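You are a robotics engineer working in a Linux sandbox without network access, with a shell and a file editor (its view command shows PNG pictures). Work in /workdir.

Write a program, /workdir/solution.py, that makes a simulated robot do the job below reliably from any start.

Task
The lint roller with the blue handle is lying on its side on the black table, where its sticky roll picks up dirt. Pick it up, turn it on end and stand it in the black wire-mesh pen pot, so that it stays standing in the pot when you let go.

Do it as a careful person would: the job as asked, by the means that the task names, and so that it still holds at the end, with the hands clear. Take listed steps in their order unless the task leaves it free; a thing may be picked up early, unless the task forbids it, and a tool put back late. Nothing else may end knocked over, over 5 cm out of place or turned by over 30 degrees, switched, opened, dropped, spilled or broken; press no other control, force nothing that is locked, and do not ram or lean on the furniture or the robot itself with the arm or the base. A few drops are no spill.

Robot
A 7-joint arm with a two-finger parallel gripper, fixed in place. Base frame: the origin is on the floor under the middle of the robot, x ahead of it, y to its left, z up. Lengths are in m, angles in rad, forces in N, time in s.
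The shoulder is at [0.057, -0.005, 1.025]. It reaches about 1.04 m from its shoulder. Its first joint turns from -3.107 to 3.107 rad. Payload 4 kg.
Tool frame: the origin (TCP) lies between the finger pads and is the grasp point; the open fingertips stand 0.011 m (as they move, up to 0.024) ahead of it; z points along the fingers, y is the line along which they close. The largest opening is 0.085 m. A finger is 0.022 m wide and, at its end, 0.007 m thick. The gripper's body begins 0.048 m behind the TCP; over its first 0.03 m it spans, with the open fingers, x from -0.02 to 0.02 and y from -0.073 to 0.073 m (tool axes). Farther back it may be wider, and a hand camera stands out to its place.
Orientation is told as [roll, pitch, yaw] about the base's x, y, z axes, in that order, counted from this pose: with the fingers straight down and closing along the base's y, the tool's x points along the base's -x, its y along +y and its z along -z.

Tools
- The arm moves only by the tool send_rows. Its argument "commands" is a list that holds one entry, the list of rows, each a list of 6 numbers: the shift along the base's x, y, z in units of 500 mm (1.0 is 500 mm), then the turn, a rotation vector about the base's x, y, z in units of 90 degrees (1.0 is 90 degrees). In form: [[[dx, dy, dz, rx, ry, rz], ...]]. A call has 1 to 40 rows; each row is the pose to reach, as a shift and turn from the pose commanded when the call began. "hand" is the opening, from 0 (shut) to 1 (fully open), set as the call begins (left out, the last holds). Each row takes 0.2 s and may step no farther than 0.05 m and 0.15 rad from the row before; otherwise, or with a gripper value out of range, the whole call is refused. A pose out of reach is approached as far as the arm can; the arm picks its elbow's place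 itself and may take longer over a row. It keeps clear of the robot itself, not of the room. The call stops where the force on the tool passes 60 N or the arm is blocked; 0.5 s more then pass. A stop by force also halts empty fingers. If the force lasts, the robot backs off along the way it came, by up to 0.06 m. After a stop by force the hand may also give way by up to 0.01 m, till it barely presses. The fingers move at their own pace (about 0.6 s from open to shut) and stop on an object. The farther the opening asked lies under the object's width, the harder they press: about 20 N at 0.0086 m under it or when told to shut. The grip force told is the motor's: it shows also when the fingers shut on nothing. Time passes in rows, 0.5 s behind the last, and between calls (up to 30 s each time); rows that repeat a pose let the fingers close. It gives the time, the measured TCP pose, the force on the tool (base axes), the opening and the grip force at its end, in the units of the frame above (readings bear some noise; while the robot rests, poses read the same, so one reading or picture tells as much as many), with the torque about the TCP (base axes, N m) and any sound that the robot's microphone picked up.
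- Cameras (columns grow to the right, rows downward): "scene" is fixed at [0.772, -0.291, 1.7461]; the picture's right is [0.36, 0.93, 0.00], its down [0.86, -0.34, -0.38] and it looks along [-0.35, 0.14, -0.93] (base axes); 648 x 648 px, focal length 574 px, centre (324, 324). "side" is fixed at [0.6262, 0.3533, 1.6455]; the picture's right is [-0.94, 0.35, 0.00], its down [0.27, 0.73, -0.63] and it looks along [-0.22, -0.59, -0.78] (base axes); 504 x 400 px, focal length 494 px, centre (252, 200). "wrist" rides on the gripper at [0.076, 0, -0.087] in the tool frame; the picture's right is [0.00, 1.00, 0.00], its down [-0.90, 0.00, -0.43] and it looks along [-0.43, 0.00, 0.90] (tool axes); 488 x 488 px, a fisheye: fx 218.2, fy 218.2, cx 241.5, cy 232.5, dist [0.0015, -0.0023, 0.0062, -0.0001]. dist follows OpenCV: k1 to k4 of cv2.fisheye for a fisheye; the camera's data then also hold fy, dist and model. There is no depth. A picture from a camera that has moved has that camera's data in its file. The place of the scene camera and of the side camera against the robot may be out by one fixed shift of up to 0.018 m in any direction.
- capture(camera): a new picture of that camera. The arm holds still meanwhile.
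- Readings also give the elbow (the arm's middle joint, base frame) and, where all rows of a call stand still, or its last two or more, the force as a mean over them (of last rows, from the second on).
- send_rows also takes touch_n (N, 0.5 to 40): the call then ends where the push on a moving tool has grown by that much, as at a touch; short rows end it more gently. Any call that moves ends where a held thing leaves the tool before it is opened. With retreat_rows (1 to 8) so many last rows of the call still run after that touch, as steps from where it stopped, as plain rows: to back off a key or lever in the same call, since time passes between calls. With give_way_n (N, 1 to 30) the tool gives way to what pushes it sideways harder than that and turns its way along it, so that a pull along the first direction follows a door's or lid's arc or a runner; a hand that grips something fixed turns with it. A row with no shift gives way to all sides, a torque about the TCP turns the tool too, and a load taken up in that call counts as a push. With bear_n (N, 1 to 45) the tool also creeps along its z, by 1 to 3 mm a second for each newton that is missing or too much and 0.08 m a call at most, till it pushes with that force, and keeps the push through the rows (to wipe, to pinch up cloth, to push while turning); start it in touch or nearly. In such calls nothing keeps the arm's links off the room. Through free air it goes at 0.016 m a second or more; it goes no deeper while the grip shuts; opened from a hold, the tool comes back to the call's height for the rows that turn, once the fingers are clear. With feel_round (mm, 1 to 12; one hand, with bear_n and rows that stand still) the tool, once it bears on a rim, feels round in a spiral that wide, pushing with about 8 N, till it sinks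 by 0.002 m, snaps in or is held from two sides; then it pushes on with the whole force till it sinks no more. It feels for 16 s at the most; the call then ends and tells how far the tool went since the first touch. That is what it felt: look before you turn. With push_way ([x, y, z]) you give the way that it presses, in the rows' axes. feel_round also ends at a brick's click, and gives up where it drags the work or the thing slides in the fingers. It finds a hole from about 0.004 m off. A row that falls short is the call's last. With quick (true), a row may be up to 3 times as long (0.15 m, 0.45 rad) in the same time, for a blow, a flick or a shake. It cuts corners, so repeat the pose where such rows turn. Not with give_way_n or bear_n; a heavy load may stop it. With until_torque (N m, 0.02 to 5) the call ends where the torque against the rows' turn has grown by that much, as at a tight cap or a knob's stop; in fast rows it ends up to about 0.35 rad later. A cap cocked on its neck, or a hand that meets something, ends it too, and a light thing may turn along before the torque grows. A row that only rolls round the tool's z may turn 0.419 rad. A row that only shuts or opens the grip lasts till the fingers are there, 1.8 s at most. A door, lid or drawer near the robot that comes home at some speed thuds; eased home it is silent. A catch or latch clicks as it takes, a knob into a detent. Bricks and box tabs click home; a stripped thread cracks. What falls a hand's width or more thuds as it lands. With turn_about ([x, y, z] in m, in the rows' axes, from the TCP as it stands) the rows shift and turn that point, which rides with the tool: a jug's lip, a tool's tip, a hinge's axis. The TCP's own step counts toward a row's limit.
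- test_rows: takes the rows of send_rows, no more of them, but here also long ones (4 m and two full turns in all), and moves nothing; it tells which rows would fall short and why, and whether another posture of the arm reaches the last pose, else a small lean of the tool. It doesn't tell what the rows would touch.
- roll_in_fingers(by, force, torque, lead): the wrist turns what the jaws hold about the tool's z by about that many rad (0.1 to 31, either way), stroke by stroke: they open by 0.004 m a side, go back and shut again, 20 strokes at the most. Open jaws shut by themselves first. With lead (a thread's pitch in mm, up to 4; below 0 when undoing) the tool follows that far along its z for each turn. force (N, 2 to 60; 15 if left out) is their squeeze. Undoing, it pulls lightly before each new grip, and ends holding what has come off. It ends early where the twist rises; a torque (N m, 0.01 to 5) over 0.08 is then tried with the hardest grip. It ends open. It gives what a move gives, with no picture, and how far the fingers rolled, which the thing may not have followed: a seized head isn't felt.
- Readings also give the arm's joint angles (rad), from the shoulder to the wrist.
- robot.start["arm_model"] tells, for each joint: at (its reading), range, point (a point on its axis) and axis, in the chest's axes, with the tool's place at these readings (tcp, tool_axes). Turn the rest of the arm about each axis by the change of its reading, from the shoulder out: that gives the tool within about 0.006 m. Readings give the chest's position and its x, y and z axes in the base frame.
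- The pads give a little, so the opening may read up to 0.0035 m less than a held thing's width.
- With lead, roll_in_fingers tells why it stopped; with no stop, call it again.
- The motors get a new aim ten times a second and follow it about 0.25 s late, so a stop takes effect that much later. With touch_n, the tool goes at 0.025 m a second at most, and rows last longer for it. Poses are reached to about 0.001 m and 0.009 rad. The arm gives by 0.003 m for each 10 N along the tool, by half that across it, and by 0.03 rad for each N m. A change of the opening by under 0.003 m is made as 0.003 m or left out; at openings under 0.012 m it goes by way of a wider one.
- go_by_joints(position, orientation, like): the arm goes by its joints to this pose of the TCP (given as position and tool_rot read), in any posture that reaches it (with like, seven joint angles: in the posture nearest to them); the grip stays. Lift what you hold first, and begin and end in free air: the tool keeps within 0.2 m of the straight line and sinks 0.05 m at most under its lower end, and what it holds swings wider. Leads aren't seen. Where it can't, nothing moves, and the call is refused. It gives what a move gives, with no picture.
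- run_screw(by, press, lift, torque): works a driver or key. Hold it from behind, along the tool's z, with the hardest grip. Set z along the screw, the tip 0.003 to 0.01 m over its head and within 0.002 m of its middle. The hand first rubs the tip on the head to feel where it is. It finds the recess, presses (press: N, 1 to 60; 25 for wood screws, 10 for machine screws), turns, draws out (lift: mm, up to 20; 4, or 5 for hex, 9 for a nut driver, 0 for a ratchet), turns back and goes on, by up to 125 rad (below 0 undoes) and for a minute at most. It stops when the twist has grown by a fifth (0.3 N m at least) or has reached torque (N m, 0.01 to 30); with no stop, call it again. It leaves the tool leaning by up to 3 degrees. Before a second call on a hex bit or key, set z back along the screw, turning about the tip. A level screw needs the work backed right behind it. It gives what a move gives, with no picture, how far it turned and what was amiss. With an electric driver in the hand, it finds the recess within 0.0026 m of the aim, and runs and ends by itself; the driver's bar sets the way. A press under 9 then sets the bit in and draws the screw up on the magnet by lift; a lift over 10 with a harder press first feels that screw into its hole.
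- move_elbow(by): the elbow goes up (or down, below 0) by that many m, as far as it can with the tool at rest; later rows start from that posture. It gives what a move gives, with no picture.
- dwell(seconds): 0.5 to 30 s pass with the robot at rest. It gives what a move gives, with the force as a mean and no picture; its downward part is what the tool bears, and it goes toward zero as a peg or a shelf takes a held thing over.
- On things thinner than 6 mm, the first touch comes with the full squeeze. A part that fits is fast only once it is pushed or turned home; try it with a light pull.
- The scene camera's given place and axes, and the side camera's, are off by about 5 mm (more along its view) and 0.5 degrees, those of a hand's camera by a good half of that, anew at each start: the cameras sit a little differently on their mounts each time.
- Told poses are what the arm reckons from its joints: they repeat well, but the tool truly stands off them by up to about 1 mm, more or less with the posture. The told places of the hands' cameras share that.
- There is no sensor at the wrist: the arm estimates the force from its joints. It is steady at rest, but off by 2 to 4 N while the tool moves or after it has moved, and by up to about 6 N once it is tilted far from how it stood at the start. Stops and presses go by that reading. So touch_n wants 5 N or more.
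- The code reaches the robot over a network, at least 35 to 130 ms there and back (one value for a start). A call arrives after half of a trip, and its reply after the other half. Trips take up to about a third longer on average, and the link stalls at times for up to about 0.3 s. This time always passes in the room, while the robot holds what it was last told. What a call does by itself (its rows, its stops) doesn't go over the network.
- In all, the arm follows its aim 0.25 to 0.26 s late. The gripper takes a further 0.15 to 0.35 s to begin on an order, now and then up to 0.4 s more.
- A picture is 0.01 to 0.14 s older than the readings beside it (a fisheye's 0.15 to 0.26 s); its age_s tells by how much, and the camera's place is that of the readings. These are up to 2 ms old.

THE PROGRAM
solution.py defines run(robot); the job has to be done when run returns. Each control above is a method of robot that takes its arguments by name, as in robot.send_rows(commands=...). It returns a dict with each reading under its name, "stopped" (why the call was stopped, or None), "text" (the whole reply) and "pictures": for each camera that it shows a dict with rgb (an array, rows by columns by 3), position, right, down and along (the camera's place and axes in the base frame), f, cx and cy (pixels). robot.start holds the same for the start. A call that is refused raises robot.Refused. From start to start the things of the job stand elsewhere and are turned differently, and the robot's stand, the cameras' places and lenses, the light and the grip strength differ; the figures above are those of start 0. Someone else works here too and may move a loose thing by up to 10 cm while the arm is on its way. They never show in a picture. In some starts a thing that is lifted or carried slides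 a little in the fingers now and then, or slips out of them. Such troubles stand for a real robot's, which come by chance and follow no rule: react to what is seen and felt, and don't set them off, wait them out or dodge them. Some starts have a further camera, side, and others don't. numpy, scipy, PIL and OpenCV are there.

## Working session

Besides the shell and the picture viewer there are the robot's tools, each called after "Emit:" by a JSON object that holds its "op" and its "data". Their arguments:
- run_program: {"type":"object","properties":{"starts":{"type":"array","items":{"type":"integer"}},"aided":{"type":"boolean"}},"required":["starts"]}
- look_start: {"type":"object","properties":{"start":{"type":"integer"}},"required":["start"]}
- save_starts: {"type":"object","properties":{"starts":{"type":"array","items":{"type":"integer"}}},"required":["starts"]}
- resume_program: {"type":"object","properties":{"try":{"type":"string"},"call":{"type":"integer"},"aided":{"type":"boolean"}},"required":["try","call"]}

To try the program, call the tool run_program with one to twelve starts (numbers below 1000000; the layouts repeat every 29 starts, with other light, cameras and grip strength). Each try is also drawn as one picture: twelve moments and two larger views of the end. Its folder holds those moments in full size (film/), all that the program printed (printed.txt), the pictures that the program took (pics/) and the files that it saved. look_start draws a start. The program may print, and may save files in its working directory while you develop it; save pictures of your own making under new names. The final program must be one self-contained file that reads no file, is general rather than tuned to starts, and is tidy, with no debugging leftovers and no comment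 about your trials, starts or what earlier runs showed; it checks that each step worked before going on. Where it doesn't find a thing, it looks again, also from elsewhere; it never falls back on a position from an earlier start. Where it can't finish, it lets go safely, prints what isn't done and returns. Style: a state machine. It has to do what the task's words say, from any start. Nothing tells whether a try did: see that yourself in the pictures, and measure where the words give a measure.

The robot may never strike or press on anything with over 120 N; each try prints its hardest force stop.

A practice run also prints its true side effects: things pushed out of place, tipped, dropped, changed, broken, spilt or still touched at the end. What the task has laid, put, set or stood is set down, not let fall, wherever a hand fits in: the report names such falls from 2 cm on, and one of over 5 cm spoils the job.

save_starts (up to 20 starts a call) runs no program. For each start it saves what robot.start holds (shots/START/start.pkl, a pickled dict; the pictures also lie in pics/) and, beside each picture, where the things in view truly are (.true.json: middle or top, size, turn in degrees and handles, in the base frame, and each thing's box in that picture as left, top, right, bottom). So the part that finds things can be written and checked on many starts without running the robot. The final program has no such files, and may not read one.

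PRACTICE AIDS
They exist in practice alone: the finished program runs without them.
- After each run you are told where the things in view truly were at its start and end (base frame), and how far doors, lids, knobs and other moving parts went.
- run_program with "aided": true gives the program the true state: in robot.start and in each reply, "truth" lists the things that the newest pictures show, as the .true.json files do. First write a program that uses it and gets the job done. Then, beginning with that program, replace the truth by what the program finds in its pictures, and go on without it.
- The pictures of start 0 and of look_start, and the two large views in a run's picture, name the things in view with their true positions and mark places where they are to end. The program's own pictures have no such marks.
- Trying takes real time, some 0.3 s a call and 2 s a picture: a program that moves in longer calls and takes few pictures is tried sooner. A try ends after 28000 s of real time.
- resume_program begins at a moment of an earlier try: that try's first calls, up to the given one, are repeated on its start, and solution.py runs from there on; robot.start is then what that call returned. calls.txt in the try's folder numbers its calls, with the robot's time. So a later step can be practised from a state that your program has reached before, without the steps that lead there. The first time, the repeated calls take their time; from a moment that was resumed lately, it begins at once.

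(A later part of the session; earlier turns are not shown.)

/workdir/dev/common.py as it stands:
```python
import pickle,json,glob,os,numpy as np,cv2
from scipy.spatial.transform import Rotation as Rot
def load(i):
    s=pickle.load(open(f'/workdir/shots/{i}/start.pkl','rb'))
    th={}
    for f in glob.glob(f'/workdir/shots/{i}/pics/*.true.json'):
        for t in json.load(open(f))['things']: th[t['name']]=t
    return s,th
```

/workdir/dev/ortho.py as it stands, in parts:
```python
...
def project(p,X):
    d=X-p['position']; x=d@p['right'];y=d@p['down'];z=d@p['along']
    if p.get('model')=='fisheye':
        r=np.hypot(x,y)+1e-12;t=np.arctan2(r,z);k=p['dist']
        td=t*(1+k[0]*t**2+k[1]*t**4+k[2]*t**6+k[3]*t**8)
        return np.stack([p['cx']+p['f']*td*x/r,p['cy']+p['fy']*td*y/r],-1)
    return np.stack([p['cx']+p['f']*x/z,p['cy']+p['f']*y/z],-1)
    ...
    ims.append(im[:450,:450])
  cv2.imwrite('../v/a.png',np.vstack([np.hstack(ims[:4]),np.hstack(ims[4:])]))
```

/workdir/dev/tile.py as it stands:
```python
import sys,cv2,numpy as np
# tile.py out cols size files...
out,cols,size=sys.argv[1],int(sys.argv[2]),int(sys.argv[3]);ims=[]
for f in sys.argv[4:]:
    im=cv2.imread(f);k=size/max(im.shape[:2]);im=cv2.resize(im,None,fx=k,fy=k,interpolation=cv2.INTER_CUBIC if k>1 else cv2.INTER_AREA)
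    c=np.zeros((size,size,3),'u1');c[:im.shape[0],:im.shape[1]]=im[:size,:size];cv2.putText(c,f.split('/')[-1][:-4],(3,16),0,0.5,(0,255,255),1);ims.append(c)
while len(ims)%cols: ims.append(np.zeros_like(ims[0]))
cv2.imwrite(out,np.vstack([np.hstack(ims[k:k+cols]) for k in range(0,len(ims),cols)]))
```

Emit:
{"op": "run_program", "data": {"starts": [9,14], "aided": true}}

```text
start 9: the program ran to its end; ended at 43 s after 39 calls; force stops 0; side effects: none; picture: runs/004_start9/film.png
truly, at the start (base frame, m): lint roller middle [0.755, -0.216, 0.786], turned 28.0 degrees; pen pot middle [0.543, -0.083, 0.809], turned -129.0 degrees
truly, at the end (base frame, m): lint roller middle [0.561, -0.047, 0.872], turned 32.0 degrees; pen pot middle [0.557, -0.056, 0.809], turned -128.0 degrees; sticky roll middle [0.561, -0.047, 0.818], turned to -5.5 degrees (shut 0.0, open 360.0)
truly, parts that move: sticky roll turns from 0 (shut) to 360 (open) degrees: 0 at the start, -9.8 to 0.2 on the way, -5.5 at the end
 1.52 -0.99] None []
rows4 {} t 32.7 err [0.0003 0.0006 0.0006] [ 0.    -0.002 -0.   ] F [-0.2, -1.2, -1.0] w 0.023 21.3 q [-0.688, 0.536, -0.024, 1.562, -0.848, 1.396, -1.023] mine [-0.67  0.54 -0.    1.56 -0.86  1.4  -1.02] None ["joints allow a turn about the tool's z of"]
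rows4 {} t 34.6 err [-0.0002 -0.0002 -0.0006] [-0.004  0.007 -0.   ] F [0.1, 0.2, -0.5] w 0.023 21.5 q [-0.684, 0.618, -0.023, 1.634, -0.864, 1.292, -0.913] mine [-0.67  0.62 -0.    1.64 -0.88  1.3  -0.9 ] None ["joints allow a turn about the tool's z of"]
rows13 {'touch_n': 5} t 38.0 err [-0.0002 -0.0001  0.0098] [0.004 0.    0.001] F [-1.7, 2.0, 1.4] w 0.023 21.9 q [-0.696, 0.712, -0.033, 1.686, -0.901, 1.204, -0.791] mine [-0.67  0.73 -0.    1.69 -0.93  1.2  -0.76] stopped in row 13: the force on the tool changed by as much as was asked; the commanded pose now lies on the row's line, as far along as the tool got ["joints allow a turn about the tool's z of", 'stopped in row 13']
time_s: 38.0
position: [0.5409, -0.0873, 0.9147]
tool_rot: [0.003, -0.876, 1.138]
ft_force: [-1.7, 2.0, 1.4]
moment: [-0.1, -0.51, -0.32]
grip_width: 0.023
gripper_force: 21.9
joint angles: [-0.696, 0.712, -0.033, 1.686, -0.901, 1.204, -0.791]
elbow: [0.2669, -0.1799, 1.344]
joints allow a turn about the tool's z of: [2.443, -5.585]
chest position: [0.0002, 0.0, 1.0249]
chest axes: [[1.0, 0.0, 0.0], [0.0, 1.0, 0.0], [0.0, 0.0, 1.0]]
stopped in row 13: the force on the tool changed by as much as was asked; the commanded pose now lies on the row's line, as far along as the tool got
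time_s: 39.6
position: [0.541, -0.0875, 0.9147]
tool_rot: [0.002, -0.876, 1.138]
ft_force: [-1.7, 2.0, 1.6]
mean force: [-1.68, 2.09, 1.53]
moment: [-0.1, -0.52, -0.34]
grip_width: 0.023
gripper_force: 21.0
joint angles: [-0.696, 0.712, -0.033, 1.684, -0.901, 1.204, -0.791]
elbow: [0.267, -0.1801, 1.3431]
chest position: [0.0002, 0.0, 1.0249]
chest axes: [[1.0, 0.0, 0.0], [0.0, 1.0, 0.0], [0.0, 0.0, 1.0]]
rows1 {'hand': 0.7} t 40.8 err [ 0.0001 -0.0002  0.    ] [-0.    -0.001 -0.001] F [-1.8, 1.5, 0.8] w 0.0601 0.1 q [-0.696, 0.712, -0.033, 1.684, -0.901, 1.204, -0.791] mine [-0.67  0.71 -0.    1.69 -0.92  1.22 -0.78] None ['mean force', "joints allow a turn about the tool's z of"]
rows5 {} t 42.6 err [-0.0005 -0.0006 -0.0001] [-0.001 -0.    -0.001] F [1.2, 1.4, -0.9] w 0.0601 0.0 q [-0.81, 0.651, 0.019, 1.539, -0.806, 1.442, -0.859] mine [-0.82  0.65 -0.    1.54 -0.8   1.44 -0.87] None ["joints allow a turn about the tool's z of"]

start 14: the program ran to its end; ended at 39 s after 39 calls; force stops 0; side effects: none; picture: runs/004_start14/film.png
truly, at the start (base frame, m): lint roller middle [0.762, -0.159, 0.786], turned 24.0 degrees; pen pot middle [0.449, -0.119, 0.809], turned 127.0 degrees
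truly, at the end (base frame, m): lint roller middle [0.45, -0.116, 0.872], turned -117.0 degrees; pen pot middle [0.449, -0.119, 0.809], turned 127.0 degrees; sticky roll middle [0.45, -0.116, 0.818], turned to -5.5 degrees (shut 0.0, open 360.0)
truly, parts that move: sticky roll turns from 0 (shut) to 360 (open) degrees: 0 at the start, -5.5 to 1.1 on the way, -5.5 at the end
] None []
rows4 {} t 30.4 err [ 0.0006  0.0009 -0.0001] [-0.001 -0.002  0.003] F [-2.8, 1.2, -4.3] w 0.0232 29.5 q [-0.904, 0.394, -0.014, 1.806, -0.822, 1.393, -0.887] mine [-0.89  0.39 -0.    1.8  -0.83  1.4  -0.89] None ["joints allow a turn about the tool's z of"]
rows3 {} t 31.7 err [-0.0003 -0.001   0.0003] [0.004 0.001 0.001] F [-1.3, 2.2, -3.9] w 0.0232 29.5 q [-0.906, 0.496, -0.012, 1.881, -0.85, 1.279, -0.757] mine [-0.89  0.49 -0.    1.89 -0.86  1.28 -0.75] None ["joints allow a turn about the tool's z of"]
rows14 {'touch_n': 5} t 35.0 err [-0.0003  0.0008  0.0115] [ 0.003  0.002 -0.006] F [-1.5, 3.6, -1.7] w 0.0232 29.8 q [-0.908, 0.595, -0.016, 1.943, -0.897, 1.169, -0.632] mine [-0.89  0.62 -0.    1.94 -0.91  1.16 -0.6 ] stopped in row 13: the force on the tool changed by as much as was asked; the commanded pose now lies on the row's line, as far along as the tool got ["joints allow a turn about the tool's z of", 'stopped in row 13']
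time_s: 35.0
position: [0.4463, -0.1221, 0.9164]
tool_rot: [0.005, -0.874, 1.002]
ft_force: [-1.5, 3.6, -1.7]
moment: [-0.07, -0.21, -0.55]
grip_width: 0.0232
gripper_force: 29.8
joint angles: [-0.908, 0.595, -0.016, 1.943, -0.897, 1.169, -0.632]
elbow: [0.2011, -0.1891, 1.3727]
joints allow a turn about the tool's z of: [2.618, -5.76]
chest position: [0.0001, 0.0002, 1.0249]
chest axes: [[1.0, 0.0, 0.0], [0.0, 1.0, 0.0], [0.0, 0.0, 1.0]]
stopped in row 13: the force on the tool changed by as much as was asked; the commanded pose now lies on the row's line, as far along as the tool got
time_s: 36.2
position: [0.4463, -0.1221, 0.9164]
tool_rot: [0.005, -0.874, 1.002]
ft_force: [-1.6, 3.7, -1.9]
mean force: [-1.59, 3.75, -1.91]
moment: [-0.06, -0.19, -0.55]
grip_width: 0.0232
gripper_force: 30.3
joint angles: [-0.908, 0.595, -0.016, 1.943, -0.897, 1.169, -0.632]
elbow: [0.2011, -0.1891, 1.3727]
chest position: [0.0001, 0.0002, 1.0249]
chest axes: [[1.0, 0.0, 0.0], [0.0, 1.0, 0.0], [0.0, 0.0, 1.0]]
rows1 {'hand': 0.7} t 37.5 err [ 0.0004 -0.0005  0.0001] [0. 0. 0.] F [-2.7, 3.9, -2.1] w 0.0596 0.1 q [-0.908, 0.595, -0.016, 1.941, -0.897, 1.171, -0.632] mine [-0.89  0.59 -0.    1.94 -0.9   1.17 -0.63] None ['mean force', "joints allow a turn about the tool's z of"]
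rows5 {} t 39.1 err [-0.0002 -0.0006 -0.0003] [-0.001  0.001  0.   ] F [-2.1, 2.6, -3.3] w 0.0596 0.0 q [-1.023, 0.524, 0.054, 1.777, -0.766, 1.431, -0.71] mine [-1.06  0.53 -0.    1.77 -0.75  1.41 -0.73] None ["joints allow a turn about the tool's z of"]
```

```bash
cd /workdir/runs; for s in 9 14; do grep "^rows\|^joints t" 004_start$s/printed.txt | cut -c1-230 | head -9; done; cd 004_start9/pics; ls *wrist.png | tr '\n' ' '; python3 /workdir/dev/tile.py /workdir/v/a.png 4 488 $(ls *wrist.png | tail -12)
```

```text
joints t 11.8 err [ 0.0001  0.0004 -0.0002] [-0.003  0.003  0.001] F [0.9, -0.3, 1.3] w 0.085 0.0 q [-0.73, 0.735, -0.045, 1.344, -0.784, 0.937, 1.63] mine [-0.7   0.73 -0.    1.35 -0.82  0.95  1.65] None []
rows3 {'hand': 0.6} t 13.5 err [ 0.0007 -0.0011  0.0005] [ 0.002 -0.001  0.001] F [-0.4, -0.6, 1.3] w 0.0511 0.1 q [-0.717, 0.916, -0.096, 1.384, -0.888, 0.747, 1.803] mine [-0.66  0.91 -0.    1.39 -0.98  0.79  1.85] None ["joints
rows5 {} t 15.3 err [-0.0006  0.0012 -0.0003] [0.003 0.002 0.002] F [-0.1, -0.1, 0.2] w 0.0511 0.1 q [-0.667, 1.023, -0.12, 1.326, -0.909, 0.67, 1.808] mine [-0.6   1.02 -0.    1.33 -1.03  0.73  1.87] None ["joints allow a turn ab
rows1 {'hand': 0.0} t 17.2 err [ 0.     -0.0007 -0.0002] [ 0.003  0.002 -0.005] F [0.7, 0.2, 0.8] w 0.023 21.6 q [-0.665, 1.023, -0.119, 1.323, -0.909, 0.668, 1.801] mine [-0.6   1.02 -0.    1.33 -1.03  0.73  1.87] None ["joints a
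rows4 {} t 18.8 err [-0.0007  0.0003  0.0008] [-0.    -0.004  0.003] F [0.5, 0.5, -1.2] w 0.023 21.5 q [-0.66, 0.969, -0.105, 1.325, -0.885, 0.707, 1.759] mine [-0.6   0.97 -0.    1.32 -0.98  0.76  1.8 ] None ["joints allow a turn
rows8 {} t 21.1 err [ 0.0008  0.0006 -0.0014] [-0.004  0.003 -0.   ] F [0.8, -0.4, -0.7] w 0.023 22.0 q [-0.579, 0.712, 0.044, 1.07, -0.719, 1.112, 1.344] mine [-0.6   0.71 -0.    1.07 -0.69  1.1   1.33] None ["joints allow a turn
joints t 30.7 err [-0.0003  0.0002 -0.0001] [ 0.002 -0.003 -0.   ] F [0.2, 0.3, -0.6] w 0.023 21.6 q [-0.789, 0.562, 0.003, 1.482, -0.806, 1.518, -0.986] mine [-0.79  0.56 -0.    1.48 -0.8   1.52 -0.99] None []
rows4 {} t 32.7 err [0.0003 0.0006 0.0006] [ 0.    -0.002 -0.   ] F [-0.2, -1.2, -1.0] w 0.023 21.3 q [-0.688, 0.536, -0.024, 1.562, -0.848, 1.396, -1.023] mine [-0.67  0.54 -0.    1.56 -0.86  1.4  -1.02] None ["joints allow a tur
rows4 {} t 34.6 err [-0.0002 -0.0002 -0.0006] [-0.004  0.007 -0.   ] F [0.1, 0.2, -0.5] w 0.023 21.5 q [-0.684, 0.618, -0.023, 1.634, -0.864, 1.292, -0.913] mine [-0.67  0.62 -0.    1.64 -0.88  1.3  -0.9 ] None ["joints allow a tu
joints t 13.1 err [ 0.0002 -0.      0.0003] [-0.001  0.003 -0.005] F [-2.8, 1.5, -0.9] w 0.0851 0.1 q [-0.611, 0.635, -0.028, 1.541, -0.873, 0.759, 1.597] mine [-0.59  0.64 -0.    1.54 -0.9   0.77  1.62] None []
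rows3 {'hand': 0.6} t 14.3 err [ 0.0001  0.0001 -0.0005] [0.001 0.003 0.005] F [-3.3, 1.9, 0.0] w 0.0513 0.0 q [-0.641, 0.846, -0.145, 1.566, -1.005, 0.552, 1.822] mine [-0.55  0.84 -0.    1.57 -1.14  0.62  1.9 ] None ["joints all
rows4 {} t 15.7 err [ 0.0001  0.0004 -0.0006] [ 0.005 -0.003  0.004] F [-3.3, 0.9, -2.8] w 0.0513 0.0 q [-0.602, 0.969, -0.183, 1.487, -1.042, 0.478, 1.85] mine [-0.49  0.95 -0.    1.49 -1.21  0.57  1.93] None ["joints allow a tur
rows1 {'hand': 0.0} t 17.2 err [-0.0006 -0.0005  0.0014] [-0.007 -0.001 -0.002] F [-3.1, 1.1, -1.8] w 0.0232 29.9 q [-0.595, 0.96, -0.178, 1.494, -1.042, 0.464, 1.843] mine [-0.49  0.95 -0.    1.49 -1.21  0.57  1.93] None ["joints
rows3 {} t 18.4 err [-0.0001  0.0005 -0.0002] [ 0.003  0.002 -0.   ] F [-1.9, 2.4, -4.1] w 0.0232 29.6 q [-0.562, 0.906, -0.117, 1.485, -1.021, 0.536, 1.772] mine [-0.49  0.9  -0.    1.49 -1.13  0.6   1.83] None ["joints allow a t
rows8 {} t 20.6 err [ 0.0003 -0.0005 -0.0004] [-0.004  0.    -0.001] F [-2.6, 0.3, -3.4] w 0.0232 29.9 q [-0.436, 0.616, 0.105, 1.25, -0.757, 0.956, 1.276] mine [-0.49  0.62 -0.    1.24 -0.69  0.93  1.23] None ["joints allow a tur
joints t 28.9 err [-0.0004 -0.0002 -0.0003] [-0.001 -0.003  0.   ] F [-2.2, 2.7, -4.2] w 0.0232 29.7 q [-1.011, 0.426, 0.023, 1.714, -0.761, 1.522, -0.843] mine [-1.02  0.43 -0.    1.71 -0.76  1.51 -0.86] None []
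rows4 {} t 30.4 err [ 0.0006  0.0009 -0.0001] [-0.001 -0.002  0.003] F [-2.8, 1.2, -4.3] w 0.0232 29.5 q [-0.904, 0.394, -0.014, 1.806, -0.822, 1.393, -0.887] mine [-0.89  0.39 -0.    1.8  -0.83  1.4  -0.89] None ["joints allow a 
rows3 {} t 31.7 err [-0.0003 -0.001   0.0003] [0.004 0.001 0.001] F [-1.3, 2.2, -3.9] w 0.0232 29.5 q [-0.906, 0.496, -0.012, 1.881, -0.85, 1.279, -0.757] mine [-0.89  0.49 -0.    1.89 -0.86  1.28 -0.75] None ["joints allow a turn
000_wrist.png 003_wrist.png 007_wrist.png 009_wrist.png 013_wrist.png 015_wrist.png 018_wrist.png 023_wrist.png 027_wrist.png 031_wrist.png 034_wrist.png 039_wrist.png 041_wrist.png 
```

View /workdir/v/a.png

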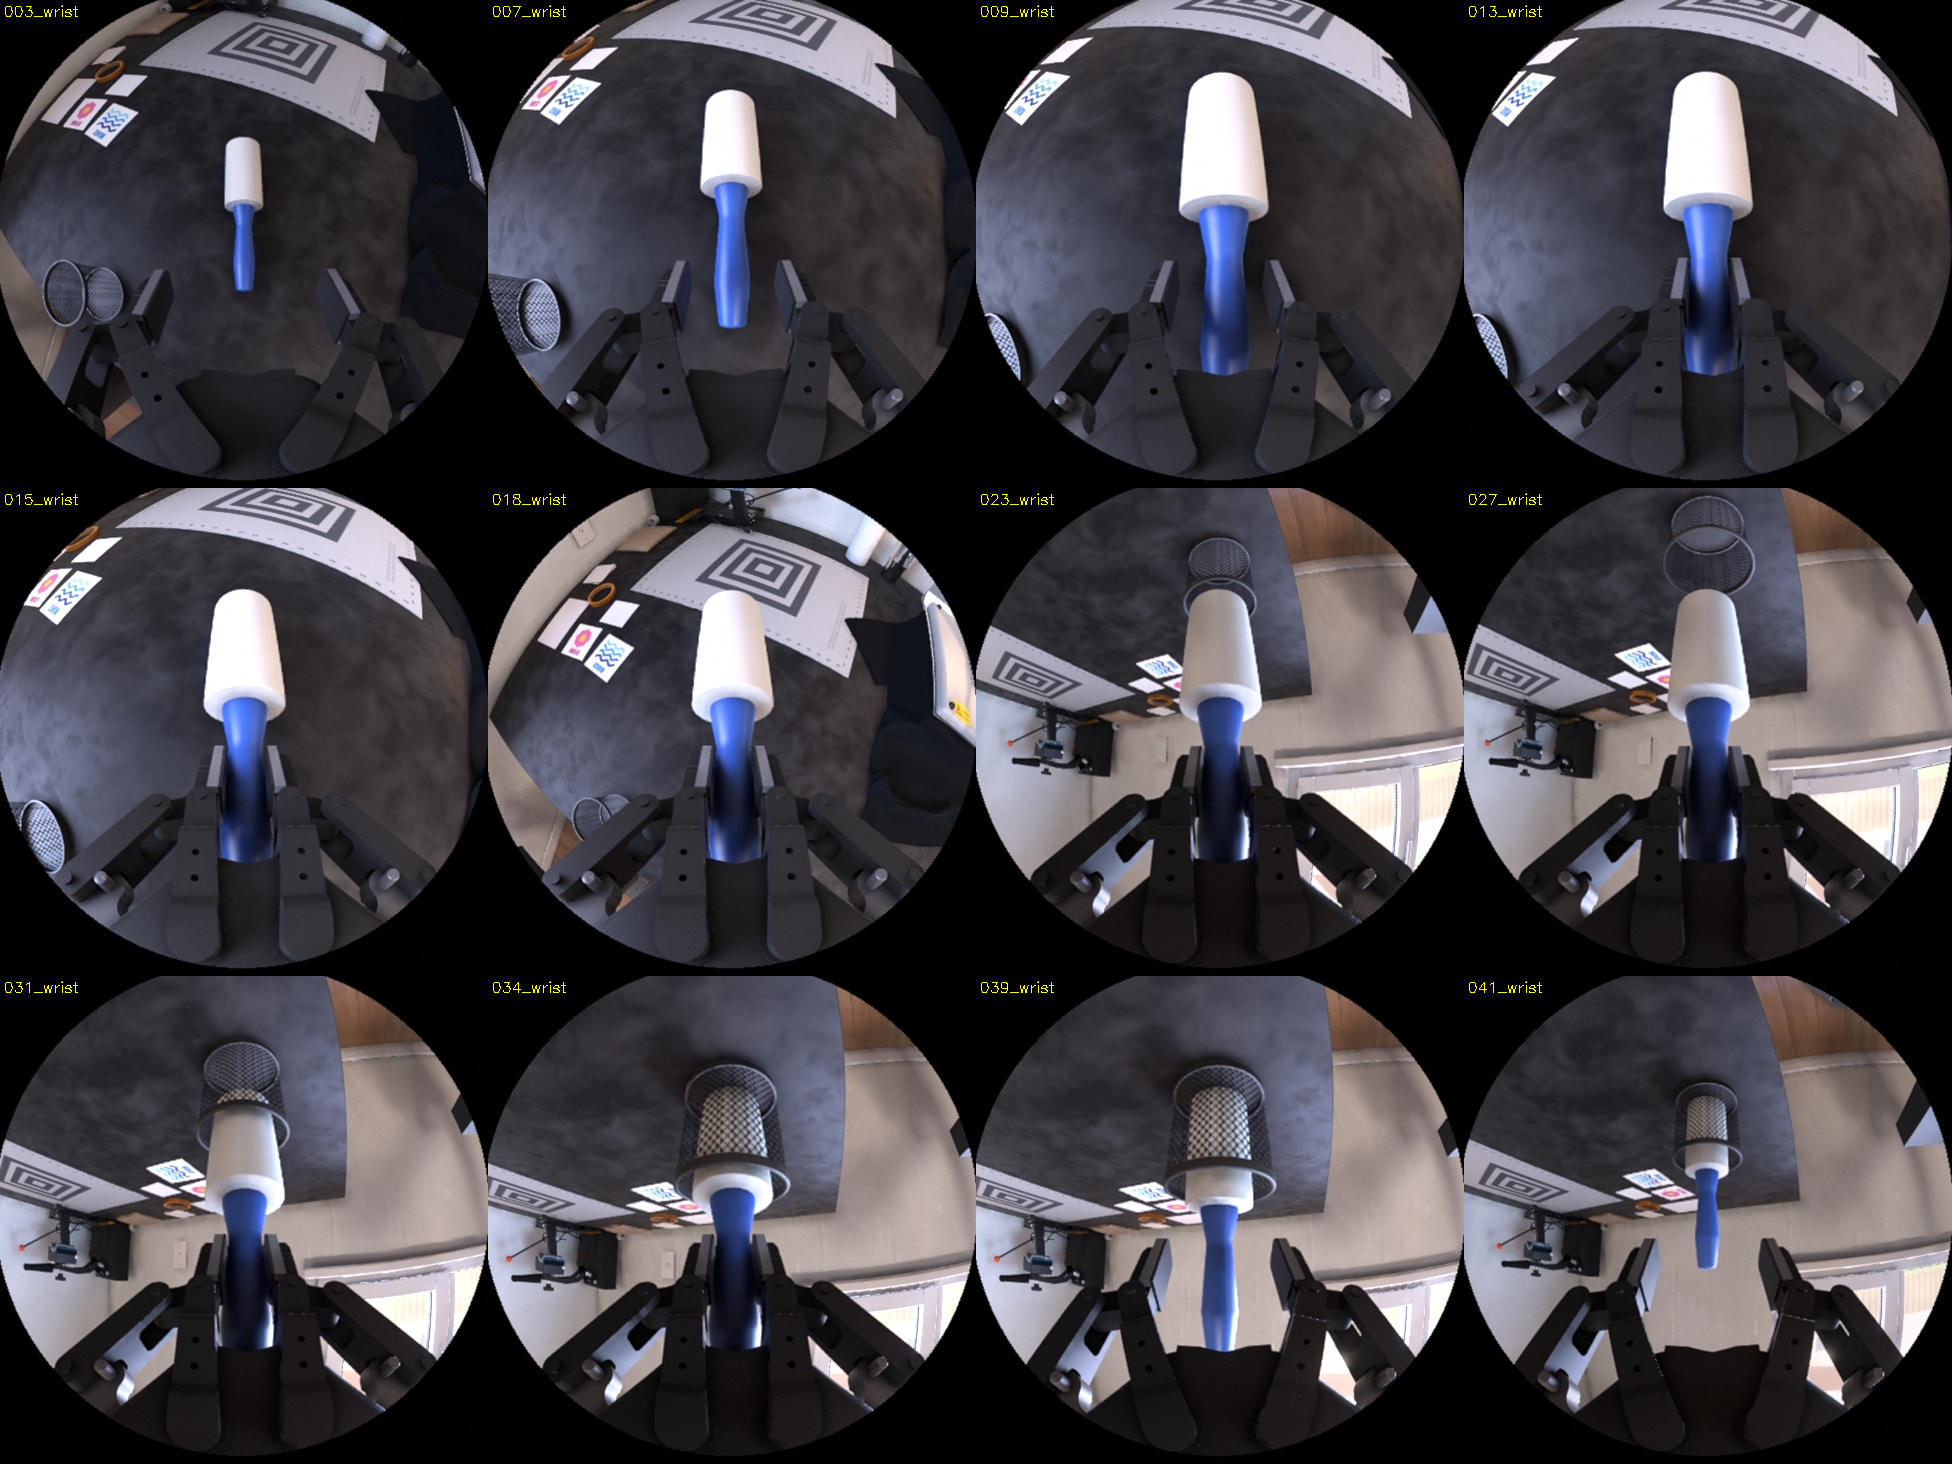

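View /workdir/runs/004_start9/film.png

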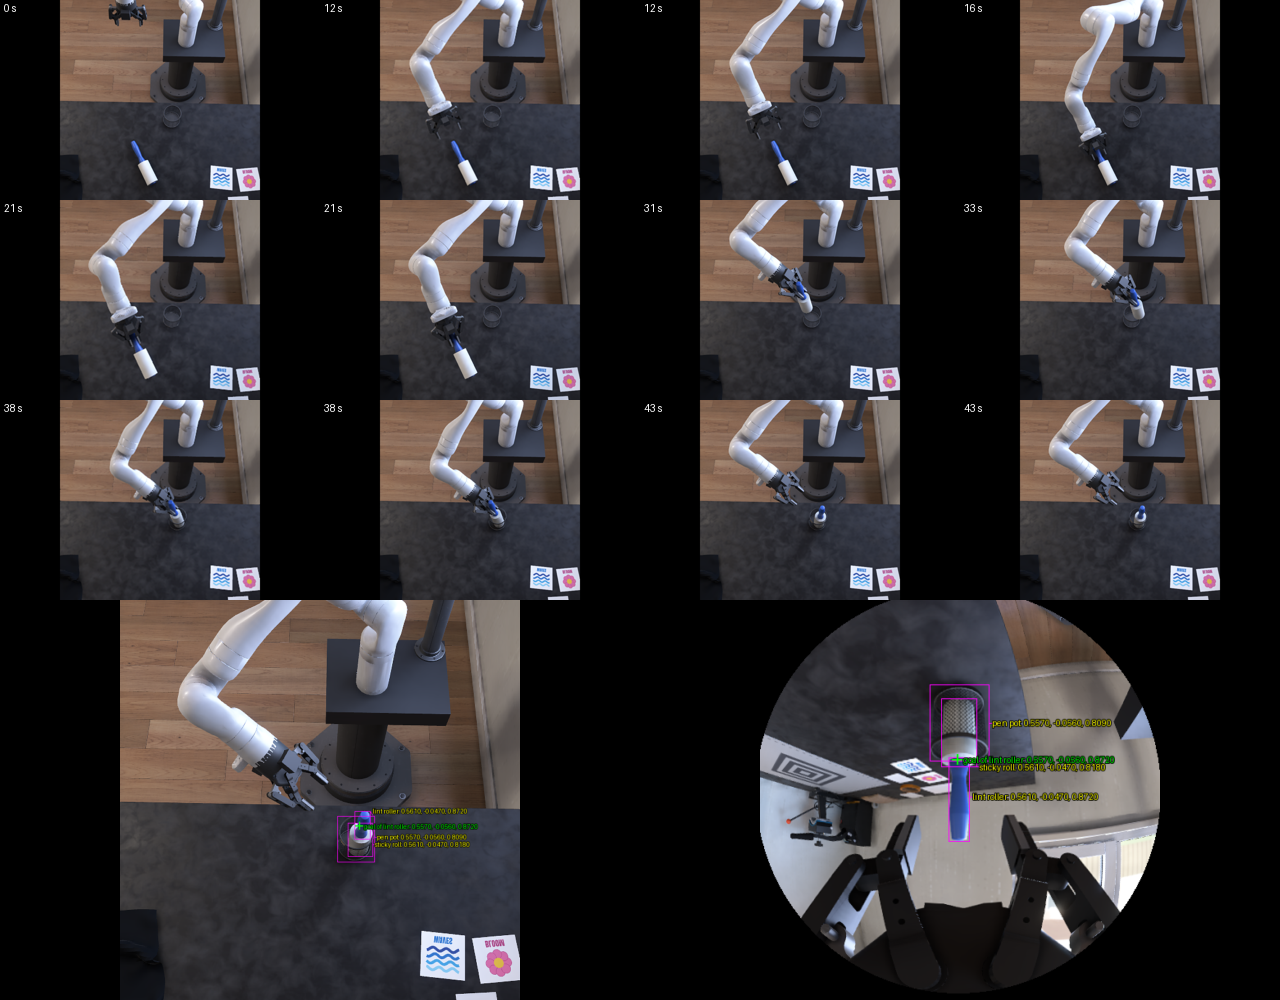

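```bash
cd /workdir/dev; cat > prof.py <<'E'
from common import *; from ortho import project
import sys
np.set_printoptions(precision=4,suppress=True,linewidth=200)
ims=[]
for run in ['004_start9','004_start14']:
  log=pickle.load(open(f'../runs/{run}/log.pkl','rb'))
  for tag,cam,p,last,truth in log:
    if cam=='wrist' and tag in('pre','pre2'):
        th={t['name']:t for t in truth};r=th['lint roller'];c=np.array(r['centre']);y=np.radians(r['yaw']);a=np.array([np.cos(y),np.sin(y),0]);b=np.cross([0,0,1],a)
        s=np.arange(-0.125,0.125,0.00025);t=np.arange(-0.04,0.04,0.00025)
        X=c+s[None,:,None]*a+t[:,None,None]*b
        uv=project(p,X).astype('f4');im=cv2.remap(p['rgb'],uv[...,0],uv[...,1],cv2.INTER_CUBIC)[:,:,::-1].copy()
        blue=(im[...,0].astype(int)-im[...,2]>30)
        print(run,tag,[(int(round(s[k]*1000)),float(blue[:,k].sum()*0.125)) for k in range(60,520,20)])
        for v in range(-120,121,20):
            k=int((v/1000+0.125)/0.00025);cv2.line(im,(k,0),(k,15),(0,255,0));cv2.putText(im,str(v),(k-10,28),0,0.4,(0,255,0))
        ims.append(im)
cv2.imwrite('../v/a.png',np.vstack(ims))
E
python3 prof.py; cd ../runs/004_start9/pics; ls | grep -v json | tr '\n' ' '; python3 /workdir/dev/tile.py /workdir/v/b.png 3 640 005_side.png 020_side.png 025_side.png 036_side.png 035_scene.png ../../004_start14/pics/036_side.png
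```

```text
004_start9 pre [(-110, 8.5), (-105, 11.625), (-100, 12.25), (-95, 12.875), (-90, 13.25), (-85, 14.0), (-80, 14.25), (-75, 14.625), (-70, 14.625), (-65, 14.125), (-60, 14.0), (-55, 13.125), (-50, 12.875), (-45, 12.5), (-40, 12.0), (-35, 11.5), (-30, 11.25), (-25, 11.25), (-20, 12.125), (-15, 13.0), (-10, 14.125), (-5, 15.0), (0, 15.625)]
004_start9 pre2 [(-110, 9.125), (-105, 11.25), (-100, 11.875), (-95, 12.25), (-90, 12.875), (-85, 13.375), (-80, 14.0), (-75, 14.25), (-70, 13.875), (-65, 13.375), (-60, 12.875), (-55, 12.5), (-50, 12.375), (-45, 11.75), (-40, 11.5), (-35, 11.125), (-30, 10.75), (-25, 10.75), (-20, 11.875), (-15, 12.875), (-10, 13.875), (-5, 14.875), (0, 15.25)]
004_start14 pre [(-110, 0.0), (-105, 0.0), (-100, 10.875), (-95, 11.5), (-90, 12.25), (-85, 12.75), (-80, 13.0), (-75, 13.75), (-70, 14.375), (-65, 14.25), (-60, 13.875), (-55, 13.25), (-50, 12.75), (-45, 12.625), (-40, 12.125), (-35, 11.75), (-30, 10.875), (-25, 10.625), (-20, 10.5), (-15, 11.0), (-10, 12.625), (-5, 13.5), (0, 14.375)]
004_start14 pre2 [(-110, 0.0), (-105, 0.0), (-100, 10.0), (-95, 11.0), (-90, 11.625), (-85, 12.0), (-80, 12.625), (-75, 13.125), (-70, 13.875), (-65, 13.75), (-60, 13.25), (-55, 12.75), (-50, 12.25), (-45, 12.0), (-40, 11.5), (-35, 11.25), (-30, 10.875), (-25, 10.75), (-20, 10.25), (-15, 10.875), (-10, 11.875), (-5, 12.875), (0, 13.875)]
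000_scene.png 000_side.png 000_wrist.png 003_wrist.png 004_scene.png 005_side.png 007_wrist.png 009_wrist.png 010_scene.png 011_side.png 013_wrist.png 015_wrist.png 018_wrist.png 019_scene.png 020_side.png 023_wrist.png 024_scene.png 025_side.png 027_wrist.png 028_scene.png 029_side.png 031_wrist.png 034_wrist.png 035_scene.png 036_side.png 039_wrist.png 041_wrist.png 042_scene.png 043_side.png [ WARN:0@0.065] global loadsave.cpp:275 findDecoder imread_('../../004_start14/pics/036_side.png'): can't open/read file: check file path/integrity
Traceback (most recent call last):
  File "/workdir/dev/tile.py", line 5, in <module>
    im=cv2.imread(f);k=size/max(im.shape[:2]);im=cv2.resize(im,None,fx=k,fy=k,interpolation=cv2.INTER_CUBIC if k>1 else cv2.INTER_AREA)
                                ^^^^^^^^
AttributeError: 'NoneType' object has no attribute 'shape'
```

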